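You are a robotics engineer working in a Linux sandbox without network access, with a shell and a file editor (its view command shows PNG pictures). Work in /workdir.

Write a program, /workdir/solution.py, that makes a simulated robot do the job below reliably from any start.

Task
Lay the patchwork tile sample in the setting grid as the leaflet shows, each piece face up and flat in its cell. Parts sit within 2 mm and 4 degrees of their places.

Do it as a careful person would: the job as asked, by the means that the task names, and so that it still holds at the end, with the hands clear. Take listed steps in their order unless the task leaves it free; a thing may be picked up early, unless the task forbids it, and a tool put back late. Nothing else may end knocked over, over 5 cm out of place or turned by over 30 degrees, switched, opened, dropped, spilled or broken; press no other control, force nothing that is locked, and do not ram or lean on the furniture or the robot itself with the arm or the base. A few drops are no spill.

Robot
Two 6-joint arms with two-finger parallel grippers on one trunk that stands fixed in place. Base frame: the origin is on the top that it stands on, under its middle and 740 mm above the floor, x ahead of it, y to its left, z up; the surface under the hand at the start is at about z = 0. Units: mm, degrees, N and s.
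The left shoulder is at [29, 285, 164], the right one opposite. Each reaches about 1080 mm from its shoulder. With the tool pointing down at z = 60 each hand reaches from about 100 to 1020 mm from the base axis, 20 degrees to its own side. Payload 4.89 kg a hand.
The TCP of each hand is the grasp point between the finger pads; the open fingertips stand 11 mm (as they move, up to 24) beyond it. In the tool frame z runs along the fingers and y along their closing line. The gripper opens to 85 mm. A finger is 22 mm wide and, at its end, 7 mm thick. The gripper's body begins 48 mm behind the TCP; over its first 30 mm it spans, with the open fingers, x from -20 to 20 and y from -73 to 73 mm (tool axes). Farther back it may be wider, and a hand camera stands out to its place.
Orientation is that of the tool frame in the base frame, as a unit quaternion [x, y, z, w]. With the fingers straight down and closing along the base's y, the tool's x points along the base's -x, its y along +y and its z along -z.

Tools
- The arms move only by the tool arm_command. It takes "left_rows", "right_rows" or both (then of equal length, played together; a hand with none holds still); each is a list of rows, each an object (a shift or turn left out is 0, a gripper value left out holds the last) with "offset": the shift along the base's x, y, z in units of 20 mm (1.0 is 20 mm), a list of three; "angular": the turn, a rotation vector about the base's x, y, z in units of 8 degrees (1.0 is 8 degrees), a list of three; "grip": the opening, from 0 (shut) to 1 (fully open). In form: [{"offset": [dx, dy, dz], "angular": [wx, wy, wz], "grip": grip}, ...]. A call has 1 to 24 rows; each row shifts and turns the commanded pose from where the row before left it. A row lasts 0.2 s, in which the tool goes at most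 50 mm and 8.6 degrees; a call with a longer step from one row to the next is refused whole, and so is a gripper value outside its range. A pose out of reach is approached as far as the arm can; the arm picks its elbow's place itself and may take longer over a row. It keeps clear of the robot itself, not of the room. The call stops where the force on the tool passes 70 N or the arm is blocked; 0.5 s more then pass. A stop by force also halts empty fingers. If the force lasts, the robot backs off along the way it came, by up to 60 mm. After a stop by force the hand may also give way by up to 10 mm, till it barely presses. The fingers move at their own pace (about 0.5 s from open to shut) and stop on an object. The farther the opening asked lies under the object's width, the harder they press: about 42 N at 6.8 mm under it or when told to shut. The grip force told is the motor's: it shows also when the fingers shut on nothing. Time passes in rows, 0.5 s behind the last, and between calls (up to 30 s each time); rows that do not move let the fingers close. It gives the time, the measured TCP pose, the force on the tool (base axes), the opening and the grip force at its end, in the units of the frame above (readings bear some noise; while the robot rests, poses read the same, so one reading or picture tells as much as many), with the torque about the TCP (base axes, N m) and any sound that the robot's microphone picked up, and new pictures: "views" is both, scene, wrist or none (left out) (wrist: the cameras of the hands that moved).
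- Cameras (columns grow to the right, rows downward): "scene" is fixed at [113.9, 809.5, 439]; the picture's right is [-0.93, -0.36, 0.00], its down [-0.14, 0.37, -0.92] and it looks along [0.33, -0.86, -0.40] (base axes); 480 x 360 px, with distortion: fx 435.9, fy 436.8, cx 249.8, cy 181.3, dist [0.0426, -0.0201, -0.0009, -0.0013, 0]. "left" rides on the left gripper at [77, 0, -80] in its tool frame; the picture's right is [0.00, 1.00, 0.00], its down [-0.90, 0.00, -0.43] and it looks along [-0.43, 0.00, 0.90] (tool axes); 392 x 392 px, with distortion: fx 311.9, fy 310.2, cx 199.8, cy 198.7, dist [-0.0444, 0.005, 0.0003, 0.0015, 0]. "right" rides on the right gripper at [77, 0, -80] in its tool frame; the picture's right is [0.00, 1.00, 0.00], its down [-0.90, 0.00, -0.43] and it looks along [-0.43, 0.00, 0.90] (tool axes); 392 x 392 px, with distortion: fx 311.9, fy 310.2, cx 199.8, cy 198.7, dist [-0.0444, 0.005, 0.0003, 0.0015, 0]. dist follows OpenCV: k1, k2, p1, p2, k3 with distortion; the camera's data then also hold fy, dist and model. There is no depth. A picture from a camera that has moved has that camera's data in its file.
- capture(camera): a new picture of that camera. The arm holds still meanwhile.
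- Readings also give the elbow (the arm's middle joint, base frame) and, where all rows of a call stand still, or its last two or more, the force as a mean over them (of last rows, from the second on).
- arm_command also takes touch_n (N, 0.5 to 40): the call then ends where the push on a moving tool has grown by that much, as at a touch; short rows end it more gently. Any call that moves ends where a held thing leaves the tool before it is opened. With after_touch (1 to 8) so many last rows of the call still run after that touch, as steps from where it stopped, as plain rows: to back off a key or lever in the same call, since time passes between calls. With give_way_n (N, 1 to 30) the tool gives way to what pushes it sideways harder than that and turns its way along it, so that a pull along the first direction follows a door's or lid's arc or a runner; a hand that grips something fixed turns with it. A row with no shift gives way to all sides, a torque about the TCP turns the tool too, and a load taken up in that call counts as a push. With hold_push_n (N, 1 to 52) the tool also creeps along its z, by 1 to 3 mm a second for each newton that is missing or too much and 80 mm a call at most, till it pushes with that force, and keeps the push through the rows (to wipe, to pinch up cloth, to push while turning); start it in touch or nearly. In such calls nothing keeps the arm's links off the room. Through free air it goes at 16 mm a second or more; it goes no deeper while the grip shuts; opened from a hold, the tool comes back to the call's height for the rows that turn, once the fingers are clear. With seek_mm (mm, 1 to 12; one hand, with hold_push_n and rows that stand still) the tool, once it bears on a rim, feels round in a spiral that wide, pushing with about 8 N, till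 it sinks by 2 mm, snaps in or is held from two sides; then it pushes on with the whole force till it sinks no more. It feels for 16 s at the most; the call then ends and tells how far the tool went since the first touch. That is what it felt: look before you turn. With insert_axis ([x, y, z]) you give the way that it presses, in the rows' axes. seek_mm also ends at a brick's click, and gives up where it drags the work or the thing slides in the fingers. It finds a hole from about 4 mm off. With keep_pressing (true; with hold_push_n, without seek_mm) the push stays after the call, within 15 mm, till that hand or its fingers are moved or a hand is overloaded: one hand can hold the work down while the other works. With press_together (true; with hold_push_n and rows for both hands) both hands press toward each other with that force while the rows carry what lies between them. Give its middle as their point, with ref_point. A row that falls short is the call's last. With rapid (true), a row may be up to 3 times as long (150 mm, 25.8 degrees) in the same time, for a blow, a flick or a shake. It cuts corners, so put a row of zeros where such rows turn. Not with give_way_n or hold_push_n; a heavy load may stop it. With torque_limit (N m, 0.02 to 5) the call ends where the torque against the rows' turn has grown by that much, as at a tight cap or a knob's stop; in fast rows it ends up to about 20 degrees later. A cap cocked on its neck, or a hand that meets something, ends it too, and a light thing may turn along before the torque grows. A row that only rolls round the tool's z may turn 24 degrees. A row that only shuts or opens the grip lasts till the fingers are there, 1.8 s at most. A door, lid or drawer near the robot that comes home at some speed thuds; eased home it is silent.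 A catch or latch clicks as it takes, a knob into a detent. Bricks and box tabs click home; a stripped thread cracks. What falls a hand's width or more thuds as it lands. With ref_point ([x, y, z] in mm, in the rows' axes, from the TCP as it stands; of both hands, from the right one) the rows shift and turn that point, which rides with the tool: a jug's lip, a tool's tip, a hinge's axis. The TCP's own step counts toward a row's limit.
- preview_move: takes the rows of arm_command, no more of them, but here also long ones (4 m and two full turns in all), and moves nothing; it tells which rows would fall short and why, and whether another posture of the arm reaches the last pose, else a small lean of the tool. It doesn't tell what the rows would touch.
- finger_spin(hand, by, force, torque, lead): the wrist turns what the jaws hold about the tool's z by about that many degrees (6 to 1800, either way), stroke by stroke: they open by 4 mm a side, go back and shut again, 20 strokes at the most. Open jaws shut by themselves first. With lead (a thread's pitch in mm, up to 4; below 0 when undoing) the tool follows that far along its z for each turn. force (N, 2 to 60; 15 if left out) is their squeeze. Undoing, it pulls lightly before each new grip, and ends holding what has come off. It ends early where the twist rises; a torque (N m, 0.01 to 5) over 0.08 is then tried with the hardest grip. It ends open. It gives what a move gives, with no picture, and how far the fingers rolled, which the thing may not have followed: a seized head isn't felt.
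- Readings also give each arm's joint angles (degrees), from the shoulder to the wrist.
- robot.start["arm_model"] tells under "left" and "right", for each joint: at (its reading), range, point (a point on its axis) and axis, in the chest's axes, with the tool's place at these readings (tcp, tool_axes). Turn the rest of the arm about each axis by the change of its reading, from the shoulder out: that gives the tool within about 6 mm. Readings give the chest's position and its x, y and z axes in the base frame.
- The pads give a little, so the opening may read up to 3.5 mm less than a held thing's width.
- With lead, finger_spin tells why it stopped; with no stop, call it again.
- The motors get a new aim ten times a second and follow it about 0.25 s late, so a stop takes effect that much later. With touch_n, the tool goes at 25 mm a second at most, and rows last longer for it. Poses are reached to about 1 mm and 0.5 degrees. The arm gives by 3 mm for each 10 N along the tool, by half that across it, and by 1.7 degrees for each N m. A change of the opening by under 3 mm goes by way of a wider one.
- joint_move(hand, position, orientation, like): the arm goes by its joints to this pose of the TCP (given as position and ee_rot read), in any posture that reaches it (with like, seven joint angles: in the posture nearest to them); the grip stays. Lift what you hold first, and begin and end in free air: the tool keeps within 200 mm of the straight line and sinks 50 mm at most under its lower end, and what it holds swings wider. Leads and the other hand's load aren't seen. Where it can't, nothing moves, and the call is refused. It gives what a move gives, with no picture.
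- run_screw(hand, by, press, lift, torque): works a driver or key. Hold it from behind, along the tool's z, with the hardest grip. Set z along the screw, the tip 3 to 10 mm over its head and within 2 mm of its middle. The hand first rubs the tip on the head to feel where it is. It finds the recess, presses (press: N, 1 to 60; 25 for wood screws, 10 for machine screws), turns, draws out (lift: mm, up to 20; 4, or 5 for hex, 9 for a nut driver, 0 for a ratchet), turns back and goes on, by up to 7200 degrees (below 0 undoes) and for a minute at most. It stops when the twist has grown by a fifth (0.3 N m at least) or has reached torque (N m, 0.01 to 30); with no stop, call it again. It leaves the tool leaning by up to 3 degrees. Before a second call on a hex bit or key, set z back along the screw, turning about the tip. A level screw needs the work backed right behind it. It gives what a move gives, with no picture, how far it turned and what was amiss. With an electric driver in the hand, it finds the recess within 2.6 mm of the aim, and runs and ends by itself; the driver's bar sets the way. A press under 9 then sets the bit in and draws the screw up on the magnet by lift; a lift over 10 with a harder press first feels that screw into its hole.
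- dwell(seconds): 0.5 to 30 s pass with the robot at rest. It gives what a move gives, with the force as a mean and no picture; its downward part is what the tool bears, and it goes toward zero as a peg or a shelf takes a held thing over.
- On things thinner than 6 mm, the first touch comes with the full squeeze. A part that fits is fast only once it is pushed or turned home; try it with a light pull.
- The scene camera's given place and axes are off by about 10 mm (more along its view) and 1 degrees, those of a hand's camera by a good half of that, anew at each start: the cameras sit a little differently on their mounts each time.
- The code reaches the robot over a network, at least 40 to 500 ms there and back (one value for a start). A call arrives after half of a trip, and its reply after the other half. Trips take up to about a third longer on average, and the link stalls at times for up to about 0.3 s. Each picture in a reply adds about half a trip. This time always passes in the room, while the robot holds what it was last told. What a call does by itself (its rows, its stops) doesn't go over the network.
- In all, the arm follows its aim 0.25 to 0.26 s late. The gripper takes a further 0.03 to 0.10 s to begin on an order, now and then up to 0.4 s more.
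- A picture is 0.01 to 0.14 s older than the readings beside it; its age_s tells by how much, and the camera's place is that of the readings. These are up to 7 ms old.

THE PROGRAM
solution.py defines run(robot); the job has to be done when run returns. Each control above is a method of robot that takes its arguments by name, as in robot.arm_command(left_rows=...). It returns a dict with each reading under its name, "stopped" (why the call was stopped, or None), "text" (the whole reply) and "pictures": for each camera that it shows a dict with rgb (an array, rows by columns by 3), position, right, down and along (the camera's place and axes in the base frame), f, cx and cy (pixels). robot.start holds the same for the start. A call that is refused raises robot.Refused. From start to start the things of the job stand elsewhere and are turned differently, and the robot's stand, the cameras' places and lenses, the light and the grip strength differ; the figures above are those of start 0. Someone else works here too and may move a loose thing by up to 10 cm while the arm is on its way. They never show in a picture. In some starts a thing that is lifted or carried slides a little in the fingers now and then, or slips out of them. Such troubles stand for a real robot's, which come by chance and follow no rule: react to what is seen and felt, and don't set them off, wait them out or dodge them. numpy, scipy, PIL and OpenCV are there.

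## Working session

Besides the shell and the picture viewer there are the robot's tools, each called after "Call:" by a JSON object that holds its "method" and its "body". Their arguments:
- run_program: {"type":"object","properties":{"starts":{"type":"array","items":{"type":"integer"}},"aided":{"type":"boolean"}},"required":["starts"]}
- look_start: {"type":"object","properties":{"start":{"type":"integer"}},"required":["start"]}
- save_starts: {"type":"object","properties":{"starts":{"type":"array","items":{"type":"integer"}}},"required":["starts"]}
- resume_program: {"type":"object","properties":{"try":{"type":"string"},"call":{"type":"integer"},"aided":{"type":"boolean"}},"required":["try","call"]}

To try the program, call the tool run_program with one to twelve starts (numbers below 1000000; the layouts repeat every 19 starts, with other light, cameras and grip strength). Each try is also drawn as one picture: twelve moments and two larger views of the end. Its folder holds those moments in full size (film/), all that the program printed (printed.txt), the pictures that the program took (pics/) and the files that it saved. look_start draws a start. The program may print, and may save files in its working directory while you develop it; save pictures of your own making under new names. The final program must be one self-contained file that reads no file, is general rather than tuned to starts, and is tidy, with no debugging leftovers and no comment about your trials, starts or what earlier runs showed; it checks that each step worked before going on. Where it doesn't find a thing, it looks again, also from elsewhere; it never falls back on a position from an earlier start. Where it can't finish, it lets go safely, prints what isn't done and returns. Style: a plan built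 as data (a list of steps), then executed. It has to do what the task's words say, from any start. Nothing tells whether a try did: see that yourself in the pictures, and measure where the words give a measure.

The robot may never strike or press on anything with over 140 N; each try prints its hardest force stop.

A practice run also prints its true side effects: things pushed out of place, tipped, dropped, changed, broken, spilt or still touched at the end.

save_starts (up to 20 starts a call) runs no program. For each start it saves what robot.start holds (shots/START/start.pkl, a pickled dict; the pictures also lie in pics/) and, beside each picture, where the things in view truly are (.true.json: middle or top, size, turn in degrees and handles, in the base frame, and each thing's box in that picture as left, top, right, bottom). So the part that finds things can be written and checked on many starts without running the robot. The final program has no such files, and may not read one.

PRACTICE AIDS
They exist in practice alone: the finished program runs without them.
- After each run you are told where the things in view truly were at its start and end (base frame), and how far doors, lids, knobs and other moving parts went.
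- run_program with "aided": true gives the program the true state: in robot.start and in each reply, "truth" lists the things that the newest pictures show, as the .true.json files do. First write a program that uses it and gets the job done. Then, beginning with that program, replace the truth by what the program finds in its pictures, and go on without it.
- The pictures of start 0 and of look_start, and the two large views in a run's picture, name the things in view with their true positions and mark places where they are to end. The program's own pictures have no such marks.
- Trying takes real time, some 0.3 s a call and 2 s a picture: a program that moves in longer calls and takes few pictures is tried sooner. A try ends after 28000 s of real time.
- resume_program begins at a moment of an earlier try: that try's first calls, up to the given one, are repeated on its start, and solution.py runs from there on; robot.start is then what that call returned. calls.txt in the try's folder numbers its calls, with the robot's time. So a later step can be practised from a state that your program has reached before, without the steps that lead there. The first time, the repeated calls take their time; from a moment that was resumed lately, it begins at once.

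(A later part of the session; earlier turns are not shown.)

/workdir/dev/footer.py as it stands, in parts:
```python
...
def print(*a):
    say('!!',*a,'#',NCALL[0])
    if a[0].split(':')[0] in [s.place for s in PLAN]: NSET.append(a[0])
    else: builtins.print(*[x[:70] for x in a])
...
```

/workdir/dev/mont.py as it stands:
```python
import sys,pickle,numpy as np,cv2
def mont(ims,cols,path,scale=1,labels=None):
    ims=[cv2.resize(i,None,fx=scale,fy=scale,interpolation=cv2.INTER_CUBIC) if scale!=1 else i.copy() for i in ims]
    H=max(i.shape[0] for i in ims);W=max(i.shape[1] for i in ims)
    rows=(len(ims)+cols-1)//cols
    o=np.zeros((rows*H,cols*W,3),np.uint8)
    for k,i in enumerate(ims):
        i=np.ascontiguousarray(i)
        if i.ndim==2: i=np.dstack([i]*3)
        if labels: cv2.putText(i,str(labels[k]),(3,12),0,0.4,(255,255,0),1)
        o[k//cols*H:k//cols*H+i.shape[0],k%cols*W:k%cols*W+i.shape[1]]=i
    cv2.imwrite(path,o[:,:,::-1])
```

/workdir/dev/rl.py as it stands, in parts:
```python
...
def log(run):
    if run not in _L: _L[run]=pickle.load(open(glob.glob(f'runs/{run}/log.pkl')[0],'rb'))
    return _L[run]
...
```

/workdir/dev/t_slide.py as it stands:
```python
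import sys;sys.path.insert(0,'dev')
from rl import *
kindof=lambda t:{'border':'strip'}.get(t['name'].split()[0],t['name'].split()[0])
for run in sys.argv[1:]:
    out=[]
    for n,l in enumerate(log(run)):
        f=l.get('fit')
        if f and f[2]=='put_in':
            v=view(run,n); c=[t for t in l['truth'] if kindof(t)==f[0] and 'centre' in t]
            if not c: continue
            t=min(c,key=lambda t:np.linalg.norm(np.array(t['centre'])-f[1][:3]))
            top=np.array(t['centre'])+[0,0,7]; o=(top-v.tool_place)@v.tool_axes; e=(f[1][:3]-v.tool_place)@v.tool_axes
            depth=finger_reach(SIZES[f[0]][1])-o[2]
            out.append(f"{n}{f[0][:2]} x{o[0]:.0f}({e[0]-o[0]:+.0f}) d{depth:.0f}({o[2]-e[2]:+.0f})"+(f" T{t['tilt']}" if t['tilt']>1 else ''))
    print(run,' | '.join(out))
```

Call:
{"method": "run_program", "body": {"starts": [0,1,2,4,9,10,11,17], "aided": true}}

```text
start 0: the program ran to its end; ended at 1082 s after 667 calls; force stops 0; side effects: none; picture: runs/019_start0/film.png
truly, at the start (base frame, mm): star tile middle [350.0, 285.0, 13.0], turned -92.0 degrees; flower tile middle [148.0, 196.0, 7.0], turned -132.0 degrees; diamond tile middle [431.0, 247.0, 13.0], turned 49.0 degrees; diamond tile middle [350.0, 203.0, 13.0], turned -92.0 degrees; scroll tile middle [265.0, 307.0, 13.0], turned -151.0 degrees; wheel tile middle [268.0, 203.0, 13.0], turned -88.0 degrees; flower tile middle [172.0, 84.0, 7.0], turned -153.0 degrees; wheel tile middle [621.0, 331.0, 7.0], turned -84.0 degrees; star tile middle [350.0, 367.0, 13.0], turned -88.0 degrees; border strip middle [382.0, -199.0, 13.0], turned -90.0 degrees; corner piece middle [212.0, -433.0, 7.0], turned -32.0 degrees; border strip middle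 [382.0, -256.0, 13.0], turned -90.0 degrees; corner piece middle [393.0, -431.0, 7.0], turned 175.0 degrees; border strip middle [382.0, -313.0, 13.0], turned -90.0 degrees; corner piece middle [156.0, -109.0, 7.0], turned -1.0 degrees; border strip middle [382.0, -370.0, 13.0], turned -90.0 degrees
truly, at the end (base frame, mm): star tile middle [404.0, 49.0, 25.0], turned -90.0 degrees; flower tile middle [296.0, 49.0, 25.0], turned -90.0 degrees; diamond tile middle [349.0, 49.0, 25.0], turned 90.0 degrees; diamond tile middle [404.0, -59.0, 25.0], turned -91.0 degrees; scroll tile middle [349.0, -5.0, 25.0], turned 180.0 degrees; wheel tile middle [296.0, -5.0, 25.0], turned -180.0 degrees; flower tile middle [403.0, -5.0, 25.0], turned -90.0 degrees; wheel tile middle [350.0, -59.0, 25.0], turned -179.0 degrees; star tile middle [296.0, -59.0, 25.0], turned 180.0 degrees; border strip middle [445.0, -5.0, 25.0], turned 0.0 degrees; corner piece middle [255.0, 90.0, 25.0], turned 90.0 degrees; border strip middle [350.0, 90.0, 25.0], turned -90.0 degrees; corner piece middle [445.0, -100.0, 25.0], turned 180.0 degrees; border strip middle [350.0, -100.0, 25.0], turned -90.0 degrees; corner piece middle [445.0, 90.0, 25.0], turned -90.0 degrees; border strip middle [255.0, -5.0, 25.0], turned 0.0 degrees
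Stopped: no corner piece is in sight.
Not done: corner, near right corner
VERDICT 1 bad ['near right corner'] worst [1.1 0.  1. ]
5 setbacks

start 1: the program ran to its end; ended at 852 s after 543 calls; force stops 0; side effects: none; picture: runs/019_start1/film.png
truly, at the start (base frame, mm): star tile middle [167.0, 77.0, 7.0], turned 32.0 degrees; flower tile middle [256.0, 325.0, 13.0], turned -85.0 degrees; diamond tile middle [628.0, 353.0, 7.0], turned -13.0 degrees; diamond tile middle [662.0, 458.0, 7.0], turned 154.0 degrees; scroll tile middle [264.0, 418.0, 13.0], turned -17.0 degrees; wheel tile middle [164.0, 301.0, 7.0], turned -91.0 degrees; flower tile middle [149.0, 223.0, 7.0], turned -142.0 degrees; wheel tile middle [412.0, 417.0, 13.0], turned 10.0 degrees; star tile middle [342.0, 270.0, 13.0], turned -37.0 degrees; border strip middle [382.0, -150.0, 13.0], turned -90.0 degrees; corner piece middle [171.0, -143.0, 7.0], turned 154.0 degrees; border strip middle [382.0, -207.0, 13.0], turned -90.0 degrees; corner piece middle [113.0, -200.0, 7.0], turned 174.0 degrees; border strip middle [382.0, -264.0, 13.0], turned -90.0 degrees; corner piece middle [268.0, -330.0, 13.0], turned -105.0 degrees; border strip middle [382.0, -321.0, 13.0], turned -90.0 degrees
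truly, at the end (base frame, mm): star tile middle [404.0, 99.0, 25.0], turned 0.0 degrees; flower tile middle [404.0, 45.0, 25.0], turned -90.0 degrees; diamond tile middle [404.0, -9.0, 25.0], turned 90.0 degrees; diamond tile middle [350.0, 99.0, 25.0], turned 180.0 degrees; scroll tile middle [350.0, 45.0, 25.0], turned 0.0 degrees; wheel tile middle [350.0, -9.0, 25.0], turned -90.0 degrees; flower tile middle [296.0, 99.0, 25.0], turned -90.0 degrees; wheel tile middle [296.0, 45.0, 25.0], turned 0.0 degrees; star tile middle [296.0, -9.0, 25.0], turned -90.0 degrees; border strip middle [445.0, 45.0, 25.0], turned 0.0 degrees; corner piece middle [445.0, 140.0, 25.0], turned 89.0 degrees; border strip middle [350.0, 140.0, 25.0], turned -90.0 degrees; corner piece middle [445.0, -50.0, 25.0], turned 90.0 degrees; border strip middle [350.0, -50.0, 25.0], turned -90.0 degrees; corner piece middle [255.0, -50.0, 25.0], turned -89.0 degrees; border strip middle [255.0, 45.0, 25.0], turned 0.0 degrees
All pieces are laid.
VERDICT 1 bad ['near left corner'] worst [0.1 0.  1. ]
1 setbacks

start 2: the program ran to its end; ended at 817 s after 529 calls; force stops 0; side effects: none; picture: runs/019_start2/film.png
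truly, at the start (base frame, mm): star tile middle [350.0, 335.0, 13.0], turned -92.0 degrees; flower tile middle [386.0, 255.0, 13.0], turned -17.0 degrees; diamond tile middle [155.0, 255.0, 7.0], turned 122.0 degrees; scroll tile middle [578.0, 433.0, 7.0], turned 158.0 degrees; wheel tile middle [167.0, 109.0, 7.0], turned 106.0 degrees; flower tile middle [269.0, 407.0, 13.0], turned -77.0 degrees; wheel tile middle [432.0, 335.0, 13.0], turned -90.0 degrees; star tile middle [362.0, 434.0, 13.0], turned 103.0 degrees; border strip middle [382.0, -149.0, 13.0], turned -90.0 degrees; corner piece middle [169.0, -50.0, 7.0], turned 174.0 degrees; border strip middle [369.0, -377.0, 7.0], turned -93.0 degrees; corner piece middle [166.0, -225.0, 7.0], turned -69.0 degrees; border strip middle [382.0, -263.0, 13.0], turned -90.0 degrees; corner piece middle [133.0, -277.0, 7.0], turned -53.0 degrees; border strip middle [382.0, -320.0, 13.0], turned -90.0 degrees; corner piece middle [302.0, -201.0, 13.0], turned -94.0 degrees
truly, at the end (base frame, mm): star tile middle [404.0, 99.0, 25.0], turned -90.0 degrees; flower tile middle [404.0, 45.0, 25.0], turned 0.0 degrees; diamond tile middle [350.0, 99.0, 25.0], turned 0.0 degrees; diamond tile middle [404.0, -9.0, 25.0], turned 90.0 degrees; scroll tile middle [350.0, 45.0, 25.0], turned -180.0 degrees; wheel tile middle [350.0, -9.0, 25.0], turned 180.0 degrees; flower tile middle [296.0, 99.0, 25.0], turned -90.0 degrees; wheel tile middle [296.0, 45.0, 25.0], turned -90.0 degrees; star tile middle [296.0, -9.0, 25.0], turned 0.0 degrees; border strip middle [445.0, 45.0, 25.0], turned 0.0 degrees; corner piece middle [445.0, 140.0, 25.0], turned 90.0 degrees; border strip middle [255.0, 45.0, 25.0], turned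 0.0 degrees; corner piece middle [255.0, 140.0, 25.0], turned 0.0 degrees; border strip middle [350.0, 140.0, 25.0], turned -90.0 degrees; corner piece middle [255.0, -50.0, 25.0], turned -90.0 degrees; border strip middle [350.0, -50.0, 25.0], turned -90.0 degrees
All pieces are laid.
VERDICT 1 bad ['far right corner'] worst [0.5 0.  0. ]
0 setbacks

start 4: the program ran to its end; ended at 930 s after 608 calls; force stops 0; side effects: none; picture: runs/019_start4/film.png
truly, at the start (base frame, mm): star tile middle [350.0, 335.0, 13.0], turned -92.0 degrees; flower tile middle [643.0, 419.0, 7.0], turned -96.0 degrees; diamond tile middle [270.0, 394.0, 13.0], turned 11.0 degrees; diamond tile middle [444.0, 257.0, 13.0], turned -130.0 degrees; scroll tile middle [432.0, 417.0, 13.0], turned -90.0 degrees; wheel tile middle [280.0, 326.0, 13.0], turned -3.0 degrees; flower tile middle [143.0, 281.0, 7.0], turned 58.0 degrees; wheel tile middle [360.0, 246.0, 13.0], turned -160.0 degrees; star tile middle [350.0, 417.0, 13.0], turned -88.0 degrees; border strip middle [129.0, -276.0, 7.0], turned 14.0 degrees; corner piece middle [142.0, -131.0, 7.0], turned 19.0 degrees; border strip middle [392.0, -201.0, 13.0], turned -89.0 degrees; corner piece middle [347.0, -381.0, 7.0], turned -108.0 degrees; border strip middle [312.0, -245.0, 13.0], turned -91.0 degrees; corner piece middle [186.0, -6.0, 7.0], turned 60.0 degrees; border strip middle [393.0, -315.0, 13.0], turned -89.0 degrees
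truly, at the end (base frame, mm): star tile middle [404.0, 99.0, 25.0], turned -90.0 degrees; flower tile middle [296.0, 99.0, 25.0], turned 0.0 degrees; diamond tile middle [350.0, 99.0, 25.0], turned 0.0 degrees; diamond tile middle [404.0, -9.0, 25.0], turned -90.0 degrees; scroll tile middle [350.0, 45.0, 25.0], turned -91.0 degrees; wheel tile middle [296.0, 45.0, 25.0], turned 0.0 degrees; flower tile middle [404.0, 45.0, 25.0], turned 90.0 degrees; wheel tile middle [350.0, -9.0, 25.0], turned -180.0 degrees; star tile middle [296.0, -9.0, 25.0], turned 180.0 degrees; border strip middle [350.0, -50.0, 25.0], turned -90.0 degrees; corner piece middle [255.0, 140.0, 25.0], turned 90.0 degrees; border strip middle [445.0, 45.0, 25.0], turned 0.0 degrees; corner piece middle [255.0, -50.0, 25.0], turned -90.0 degrees; border strip middle [350.0, 140.0, 25.0], turned -90.0 degrees; corner piece middle [445.0, 140.0, 25.0], turned 0.0 degrees; border strip middle [255.0, 45.0, 25.0], turned 0.0 degrees
All pieces are laid.
VERDICT 1 bad ['far right corner'] worst [0.3 0.  1. ]
4 setbacks

start 9: the program ran to its end; ended at 1229 s after 729 calls; force stops 0; side effects: none; picture: runs/019_start9/film.png
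truly, at the start (base frame, mm): star tile middle [300.0, 335.0, 13.0], turned -92.0 degrees; flower tile middle [397.0, 356.0, 13.0], turned 161.0 degrees; diamond tile middle [91.0, 269.0, 7.0], turned 64.0 degrees; diamond tile middle [300.0, 253.0, 13.0], turned -92.0 degrees; scroll tile middle [590.0, 414.0, 7.0], turned -154.0 degrees; wheel tile middle [218.0, 253.0, 13.0], turned -88.0 degrees; flower tile middle [224.0, 363.0, 13.0], turned -87.0 degrees; wheel tile middle [594.0, 285.0, 7.0], turned 96.0 degrees; star tile middle [300.0, 417.0, 13.0], turned -88.0 degrees; border strip middle [332.0, -150.0, 13.0], turned -90.0 degrees; corner piece middle [97.0, -315.0, 7.0], turned -73.0 degrees; border strip middle [332.0, -207.0, 13.0], turned -90.0 degrees; corner piece middle [102.0, -234.0, 7.0], turned 70.0 degrees; border strip middle [294.0, -265.0, 13.0], turned 84.0 degrees; corner piece middle [159.0, -374.0, 7.0], turned 148.0 degrees; border strip middle [332.0, -321.0, 13.0], turned -90.0 degrees
truly, at the end (base frame, mm): star tile middle [354.0, 99.0, 25.0], turned -90.0 degrees; flower tile middle [354.0, 45.0, 25.0], turned -180.0 degrees; diamond tile middle [300.0, 99.0, 25.0], turned 90.0 degrees; diamond tile middle [354.0, -9.0, 25.0], turned -90.0 degrees; scroll tile middle [300.0, 45.0, 25.0], turned 179.0 degrees; wheel tile middle [300.0, -9.0, 25.0], turned -91.0 degrees; flower tile middle [246.0, 99.0, 25.0], turned -90.0 degrees; wheel tile middle [246.0, 45.0, 25.0], turned -179.0 degrees; star tile middle [246.0, -9.0, 25.0], turned 179.0 degrees; border strip middle [395.0, 45.0, 25.0], turned 0.0 degrees; corner piece middle [205.0, -49.0, 25.0], turned 0.0 degrees; border strip middle [300.0, 140.0, 25.0], turned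 -90.0 degrees; corner piece middle [395.0, -50.0, 25.0], turned 0.0 degrees; border strip middle [300.0, -50.0, 25.0], turned 90.0 degrees; corner piece middle [206.0, 140.0, 25.0], turned -180.0 degrees; border strip middle [205.0, 45.0, 25.0], turned 0.0 degrees
All pieces are laid.
VERDICT 1 bad ['far left corner'] worst [1.3 0.  1. ]
7 setbacks

start 10: the program ran to its end; ended at 926 s after 622 calls; force stops 0; side effects: none; picture: runs/019_start10/film.png
truly, at the start (base frame, mm): star tile middle [161.0, 86.0, 7.0], turned -170.0 degrees; flower tile middle [623.0, 112.0, 7.0], turned -126.0 degrees; diamond tile middle [268.0, 217.0, 13.0], turned -88.0 degrees; diamond tile middle [366.0, 123.0, 13.0], turned 13.0 degrees; scroll tile middle [447.0, 200.0, 13.0], turned -113.0 degrees; wheel tile middle [152.0, 6.0, 7.0], turned -65.0 degrees; flower tile middle [351.0, 207.0, 13.0], turned 66.0 degrees; wheel tile middle [260.0, 45.0, 13.0], turned 42.0 degrees; star tile middle [142.0, 190.0, 7.0], turned -106.0 degrees; border strip middle [386.0, -340.0, 13.0], turned -90.0 degrees; corner piece middle [187.0, -465.0, 7.0], turned -123.0 degrees; border strip middle [376.0, -412.0, 13.0], turned 89.0 degrees; corner piece middle [167.0, -358.0, 7.0], turned 23.0 degrees; border strip middle [385.0, -454.0, 13.0], turned -90.0 degrees; corner piece middle [243.0, -340.0, 13.0], turned 37.0 degrees; border strip middle [385.0, -511.0, 13.0], turned -90.0 degrees
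truly, at the end (base frame, mm): star tile middle [404.0, -101.0, 25.0], turned -90.0 degrees; flower tile middle [404.0, -154.0, 25.0], turned -90.0 degrees; diamond tile middle [350.0, -101.0, 25.0], turned 180.0 degrees; diamond tile middle [404.0, -208.0, 25.0], turned -90.0 degrees; scroll tile middle [350.0, -155.0, 25.0], turned 180.0 degrees; wheel tile middle [296.0, -155.0, 25.0], turned -90.0 degrees; flower tile middle [296.0, -101.0, 25.0], turned 0.0 degrees; wheel tile middle [350.0, -209.0, 25.0], turned 0.0 degrees; star tile middle [296.0, -209.0, 25.0], turned 180.0 degrees; border strip middle [445.0, -155.0, 25.0], turned 0.0 degrees; corner piece middle [256.0, -249.0, 25.0], turned 180.0 degrees; border strip middle [350.0, -60.0, 25.0], turned 90.0 degrees; corner piece middle [446.0, -60.0, 25.0], turned 0.0 degrees; border strip middle [350.0, -250.0, 25.0], turned -90.0 degrees; corner piece middle [256.0, -60.0, 25.0], turned 0.0 degrees; border strip middle [255.0, -155.0, 25.0], turned 0.0 degrees
All pieces are laid.
VERDICT 1 bad ['far right corner'] worst [1.4 0.  0. ]
2 setbacks

start 11: the program ran to its end; ended at 906 s after 600 calls; force stops 0; side effects: none; picture: runs/019_start11/film.png
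truly, at the start (base frame, mm): star tile middle [364.0, 538.0, 13.0], turned -91.0 degrees; flower tile middle [165.0, 370.0, 7.0], turned -10.0 degrees; diamond tile middle [268.0, 517.0, 13.0], turned -88.0 degrees; diamond tile middle [445.0, 494.0, 13.0], turned 101.0 degrees; scroll tile middle [605.0, 394.0, 7.0], turned -97.0 degrees; wheel tile middle [166.0, 513.0, 7.0], turned 48.0 degrees; flower tile middle [178.0, 230.0, 7.0], turned 73.0 degrees; wheel tile middle [533.0, 421.0, 7.0], turned 2.0 degrees; star tile middle [280.0, 365.0, 13.0], turned -89.0 degrees; border strip middle [386.0, -53.0, 13.0], turned -87.0 degrees; corner piece middle [197.0, 99.0, 7.0], turned 83.0 degrees; border strip middle [389.0, -109.0, 13.0], turned -87.0 degrees; corner piece middle [182.0, -223.0, 7.0], turned -70.0 degrees; border strip middle [392.0, -166.0, 13.0], turned -87.0 degrees; corner piece middle [260.0, -109.0, 13.0], turned -27.0 degrees; border strip middle [395.0, -223.0, 13.0], turned -87.0 degrees
truly, at the end (base frame, mm): star tile middle [296.0, 91.0, 25.0], turned -179.0 degrees; flower tile middle [297.0, 199.0, 25.0], turned 0.0 degrees; diamond tile middle [351.0, 199.0, 25.0], turned 180.0 degrees; diamond tile middle [404.0, 91.0, 25.0], turned 90.0 degrees; scroll tile middle [350.0, 145.0, 25.0], turned -90.0 degrees; wheel tile middle [296.0, 145.0, 25.0], turned 0.0 degrees; flower tile middle [404.0, 145.0, 25.0], turned 90.0 degrees; wheel tile middle [350.0, 91.0, 25.0], turned -90.0 degrees; star tile middle [404.0, 199.0, 25.0], turned -90.0 degrees; border strip middle [445.0, 145.0, 25.0], turned -180.0 degrees; corner piece middle [446.0, 240.0, 25.0], turned 90.0 degrees; border strip middle [350.0, 240.0, 25.0],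 turned -90.0 degrees; border strip middle [350.0, 50.0, 25.0], turned -90.0 degrees; corner piece middle [255.0, 240.0, 25.0], turned -89.0 degrees; border strip middle [255.0, 145.0, 25.0], turned 0.0 degrees; corner piece middle [446.0, 50.0, 25.0], turned 90.0 degrees
All pieces are laid.
VERDICT 1 bad ['far right corner'] worst [1.2 0.  1. ]
2 setbacks

start 17: the program ran to its end; ended at 1061 s after 653 calls; force stops 0; side effects: pyjama was pushed out of place; picture: runs/019_start17/film.png
truly, at the start (base frame, mm): star tile middle [288.0, 287.0, 13.0], turned -9.0 degrees; diamond tile middle [247.0, 193.0, 13.0], turned 28.0 degrees; scroll tile middle [575.0, 451.0, 7.0], turned 15.0 degrees; wheel tile middle [122.0, -55.0, 7.0], turned -92.0 degrees; flower tile middle [202.0, 369.0, 13.0], turned 74.0 degrees; wheel tile middle [403.0, 279.0, 13.0], turned 177.0 degrees; star tile middle [300.0, 367.0, 13.0], turned -88.0 degrees; border strip middle [332.0, -199.0, 13.0], turned -90.0 degrees; corner piece middle [198.0, -422.0, 11.0], turned -100.0 degrees; border strip middle [332.0, -257.0, 13.0], turned -90.0 degrees; corner piece middle [121.0, 11.0, 7.0], turned -18.0 degrees; border strip middle [287.0, -317.0, 13.0], turned 92.0 degrees; corner piece middle [245.0, -432.0, 7.0], turned -27.0 degrees; border strip middle [391.0, -441.0, 7.0], turned -89.0 degrees; corner piece middle [128.0, -290.0, 7.0], turned -10.0 degrees; tile leaflet middle [563.0, -7.0, 133.0], turned -91.0 degrees
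truly, at the end (base frame, mm): star tile middle [354.0, 49.0, 25.0], turned 0.0 degrees; flower tile middle [354.0, -5.0, 25.0], turned 180.0 degrees; diamond tile middle [354.0, -59.0, 25.0], turned 90.0 degrees; diamond tile middle [300.0, 49.0, 25.0], turned 0.0 degrees; scroll tile middle [300.0, -5.0, 25.0], turned -1.0 degrees; wheel tile middle [300.0, -59.0, 25.0], turned -90.0 degrees; flower tile middle [246.0, 49.0, 25.0], turned 90.0 degrees; wheel tile middle [246.0, -5.0, 25.0], turned 90.0 degrees; star tile middle [246.0, -59.0, 25.0], turned 89.0 degrees; border strip middle [395.0, -5.0, 25.0], turned 0.0 degrees; border strip middle [300.0, 90.0, 25.0], turned -90.0 degrees; corner piece middle [395.0, 90.0, 25.0], turned -90.0 degrees; border strip middle [300.0, -100.0, 25.0], turned 90.0 degrees; corner piece middle [205.0, 90.0, 25.0], turned 1.0 degrees; border strip middle [205.0, -5.0, 25.0], turned 0.0 degrees; corner piece middle [395.0, -100.0, 25.0], turned 0.0 degrees
Stopped: no corner piece is in sight.
Not done: corner, near right corner
VERDICT 2 bad ['far right corner', 'near right corner'] worst [0.3 0.  1. ]
3 setbacks
```

```bash
cd /workdir; for s in 0 1 2 4 9 10 11 17; do echo "== $s stirs $(grep -c stir runs/019_start$s/trace.txt)"; grep '^!!' runs/019_start$s/trace.txt | grep -v "All pieces\|Not done" | sed 's/ # .*//' | cut -c4-110 | uniq -c | head -14; done; python3 dev/t_slide.py 019_start{0,1,2,4,9,10,11,17} | tr '|' '\n' | grep -v "d1[123](.[012])\s*$" | tr '\n' '|'; echo; echo == 0; sed -n '/LAID near left corner/,$p' runs/019_start0/trace.txt | cut -c1-170 | uniq | head -12; echo == 17; sed -n '/LAID near border/,$p' runs/019_start17/trace.txt | grep -v "confirm\|seat\| top" | cut -c1-170 | head -24
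```

```text
== 0 stirs 0
      1 far row, left: the star piece slipped from the fingers
      1 middle row, right: the wheel piece is not where it was
      1 far right corner: the corner piece slipped from the fingers
      1 far right corner: the fingers missed the corner piece
      1 far right corner: the corner piece is not where it was
      1 Stopped: no corner piece is in sight.
== 1 stirs 0
      1 far row, middle: the flower piece is not where it was
== 2 stirs 0
== 4 stirs 0
      1 far row, left: the star piece slipped from the fingers
      1 far row, right: the diamond piece slipped from the fingers
      1 far row, right: the diamond piece is not where it was
      1 near row, left: the flower piece is not where it was
== 9 stirs 0
      1 near row, left: the flower piece slipped from the fingers
      1 near row, right: the star piece slipped from the fingers
      1 far left corner: the fingers do not get down beside the corner piece
      2 far right corner: the corner piece slipped from the fingers
      2 near left corner: the fingers do not get down beside the corner piece
== 10 stirs 0
      1 far row, left: the star piece slipped from the fingers
      1 middle row, left: the diamond piece is not where it was
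== 11 stirs 1
      1 near left corner: something is in the way in the cell
      1 near right corner: the corner piece slipped from the fingers
== 17 stirs 0
      1 far row, right: the diamond piece is not where it was
      1 near row, middle: the wheel piece slipped from the fingers
      1 near right corner: the corner piece is not where it was
      1 Stopped: no corner piece is in sight.
019_start0 35st x0(+1) d6(+1) | 61fl x-1(-0) d10(+1) | 90st x0(-0) d10(+0) | 98co x-0(+1) d8(+2) | 108co x0(-1) d5(-2) | 40di x0(+1) d8(+1) | 48sc x-1(-0) d10(+1) | 92co x-1(-1) d10(-2) | 98co x0(-1) d-12(+23) | 102co x0(-1) d10(+1)| 82st x-0(-0) d5(+1) | 90co x-0(+0) d-12(+21) | 94co x-1(-2) d10(-1) | 51di x-1(+0) d8(+1) | 109co x1(-3) d-10(+20) | 117co x0(-1) d5(-0)| 65wh x0(+1) d8(+1) | 72st x-1(-0) d10(+1) | 96co x374(-372) d-27(+38) | 108co x-1(-0) d10(-0) T4 | 118co x-0(-0) d9(+0) | 48di x0(-0) d6(+1) | 76st x0(+0) d6(-1) | 96co x-2(+0) d-10(+20) | 100co x-2(+0) d10(+1) | 36fl x-1(-1) d10(+1) | 50sc x-0(+1) d6(+1) | 55wh x-1(+0) d8(+0) | 75st x-1(-1) d11(-3) | 95co x-1(-1) d-12(+21) | 78wh x0(-0) d10(+0) T2 | 82st x-0(+0) d8(+0) | 102co x-1(-0) d10(-1) | 108co x0(-3) d-11(+21) | 114co x-1(-1) d10(-2)|
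== 0
LAID near left corner t 1649 # 583
  observe pic 116 []
  observe pic 117 []
  observe pic 118 []
  observe pic 119 []
  observe pic 120 []
  observe pic 121 []
  observe pic 122 []
  observe pic 123 []
  observe pic 124 []
  observe pic 125 []
  observe pic 126 []
== 17
LAID near border t 1368 # 465
 grip corner right [121.2  10.6  27.5  72.9   0.    0. ] open 37 sq True cost 0.1 legs 2 # 466
 took [121.   10.5  14.1  72.5   0.    0. ] 1.67 w 24.2 err [ 0.  -0.5  0.1  0.5]
    put_in pic 102 [396.2  89.   52.7   0.5   0.1  -0. ] 1.58 inhand [-1.4  0.2 14.9] err [ 0.2 -0.  -1.3  0.5]
LAID far left corner t 1426 # 489
 grip corner right [ 128.6 -286.1   30.2   80.3   30.     0. ] open 37 sq False cost 14.4 legs 2 # 490
 took [ 128.  -290.    14.    80.4    0.     0. ] 1.38 w 24.1 err [-70.  132.   -4.    0.4] TILT 27
 set down [ 215.6 -197.7   17.    80.7    0.     0. ]
 grip corner right [ 215.6 -197.7   28.9   -9.3    0.     0. ] open 37 sq True cost 0.6 legs 2 # 504
 took [ 215.3 -197.5   20.    80.3    0.     0. ] 1.65 w 24.0 err [ 17.3 224.5   2.    0.3] TILT 27
    put_in pic 108 [396.8 -99.9  53.3  -0.1  -2.    0. ] 1.67 inhand [-2.2  0.2 13.7] err [   2.  -189.9   21.3   -0.1]
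LAID far right corner t 1508 # 527
 grip corner right [ 248.4 -431.5   31.7  -22.3   20.     0. ] open 37 sq False cost 12.8 legs 2 # 528
 took [ 245.5 -431.6   14.    63.4    0.     0. ] 1.27 w 24.5 err [0.5 0.4 0.  0.4]
 set down [ 215.9 -198.3   17.    63.1    0.     0. ]
 grip corner right [ 215.9 -198.3   28.9   63.1    0.     0. ] open 37 sq True cost 0.6 legs 2 # 543
 took [ 215.3 -196.9   20.2   64.3    0.     0. ] 1.66 w 23.9 err [-0.7  0.1  0.2  0.3]
    put_in pic 114 [205.4  90.6  51.   89.9  -0.5   0.1] 1.67 inhand [-1.4 -0.3 15.7] err [ 0.4  0.6 -2.  -0.1]
LAID near left corner t 1721 # 566
 grip corner right [ 204.4 -420.    31.9   -8.9   30.     0. ] open 37 sq False cost 14.2 legs 2 # 567
  observe pic 116 []
!! near right corner: the corner piece is not where it was # 569
  observe pic 117 []
  observe pic 118 []
```

```bash
cd /workdir && sed -n '/LAID far left corner/,/LAID far right corner/p' runs/019_start0/trace.txt | cut -c1-150 | head -16; grep -A1 "near right corner: the corner piece is not" -B3 runs/019_start17/trace.txt | cut -c1-150; python3 - <<'E'
import sys;sys.path.insert(0,'dev')
from rl import *
L=[('019_start0',n) for n in (102,103,104,105)]+[('019_start17',n) for n in (110,111,116)]
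ims=[log(r)[n]['pic']['rgb'] for r,n in L]
import glob
f=sorted(glob.glob('runs/019_start17/film/*'));print([x.split('/')[-1] for x in f])
ims.append(cv2.resize(cv2.imread(f[-1])[:,:,::-1],(392,294)))
mont(ims,4,'tmp/a.png',1,[r[4:]+' '+str(n) for r,n in L]+['end'])
for n,l in enumerate(log('019_start17')):
    for t in l.get('truth',[]):
        if 'pyjama' in t['name']: print(n,t['centre'],end=' ')
print([t for l in log('019_start17') for t in l.get('truth',[]) if 'pyjama' in t['name']][0])
E
```

```text
LAID far left corner t 1412 # 478
 grip corner right [ 143.8 -189.4   30.    64.3   10.     0. ] open 37 sq True cost 1.6 legs 2 # 485
    confirm pic 100 [ 142.6 -189.1   16.4   65.     0.     0. ] 1.15 err [-69.4 243.9   2.4   7. ]
 top 14.23
    confirm pic 101 [ 142.7 -188.9   14.6   65.     0.     0. ] 1.24 err [-69.3 244.1   0.6   7. ]
 took [ 142.7 -188.8   14.2   64.9    0.     0. ] 1.24 w 24.1 err [-69.3 244.2   0.2   6.9]
  astray right [447.1 -99.   68.2   0.2   9.6   0. ] [ 411.4 -107.9   67.2    8.     9.9   -0.3] stopped in row 11 (right hand): the held thing left t
!! far right corner: the corner piece slipped from the fingers # 500
  observe pic 102 [('corner', 283, -146, 18, 42, 0, 0, 1.4)]
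 grip corner right [ 283.1 -146.6   30.8   88.     0.     0. ] open 47 sq False cost 18.5 legs 1 # 504
    confirm pic 103 [ 279.8 -151.3   24.    40.8   -5.7    7.8] 1.26 err [ 67.7 282.9  10.1 -17.2]
    confirm pic 104 [ 279.2 -151.7   22.9   39.7   -7.2   13.6] 1.38 err [ 66.8 283.1   9.1 -18.3]
!! far right corner: the fingers missed the corner piece # 510
 grip corner right [ 279.4 -152.9   36.2  -80.3   10.     0. ] open 46 sq False cost 29.9 legs 1 # 512
    confirm pic 105 [ 276.1 -150.6   18.1   40.6  -30.    20.1] 0.26 err [ 65.  286.4   5.4 -17.4]
  observe pic 105 []
 grip corner right [ 204.4 -420.    31.9   -8.9   30.     0. ] open 37 sq False cost 14.2 legs 2 # 567
    confirm pic 116 [ 198.1 -423.9   19.5   71.9   20.    14.1] 0.46 err [-2.2 -3.6  2.1 -8.1] TILT 27
  observe pic 116 []
!! near right corner: the corner piece is not where it was # 569
  observe pic 117 []
['00_0s.png', '01_39s.png', '02_67s.png', '03_138s.png', '04_194s.png', '05_272s.png', '06_341s.png', '07_473s.png', '08_651s.png', '09_849s.png', '10_946s.png', '11_1061s.png']
13 [274.0, -550.0, 29.0] 140 [246.0, -378.0, 21.0] {'name': 'blue pyjama top', 'centre': [274.0, -550.0, 29.0], 'corners': [[176.0, -555.0, 6.0], [248.0, -656.0, 2.0], [370.0, -585.0, 2.0], [281.0, -452.0, 36.0]], 'top_z': 91.0}
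```

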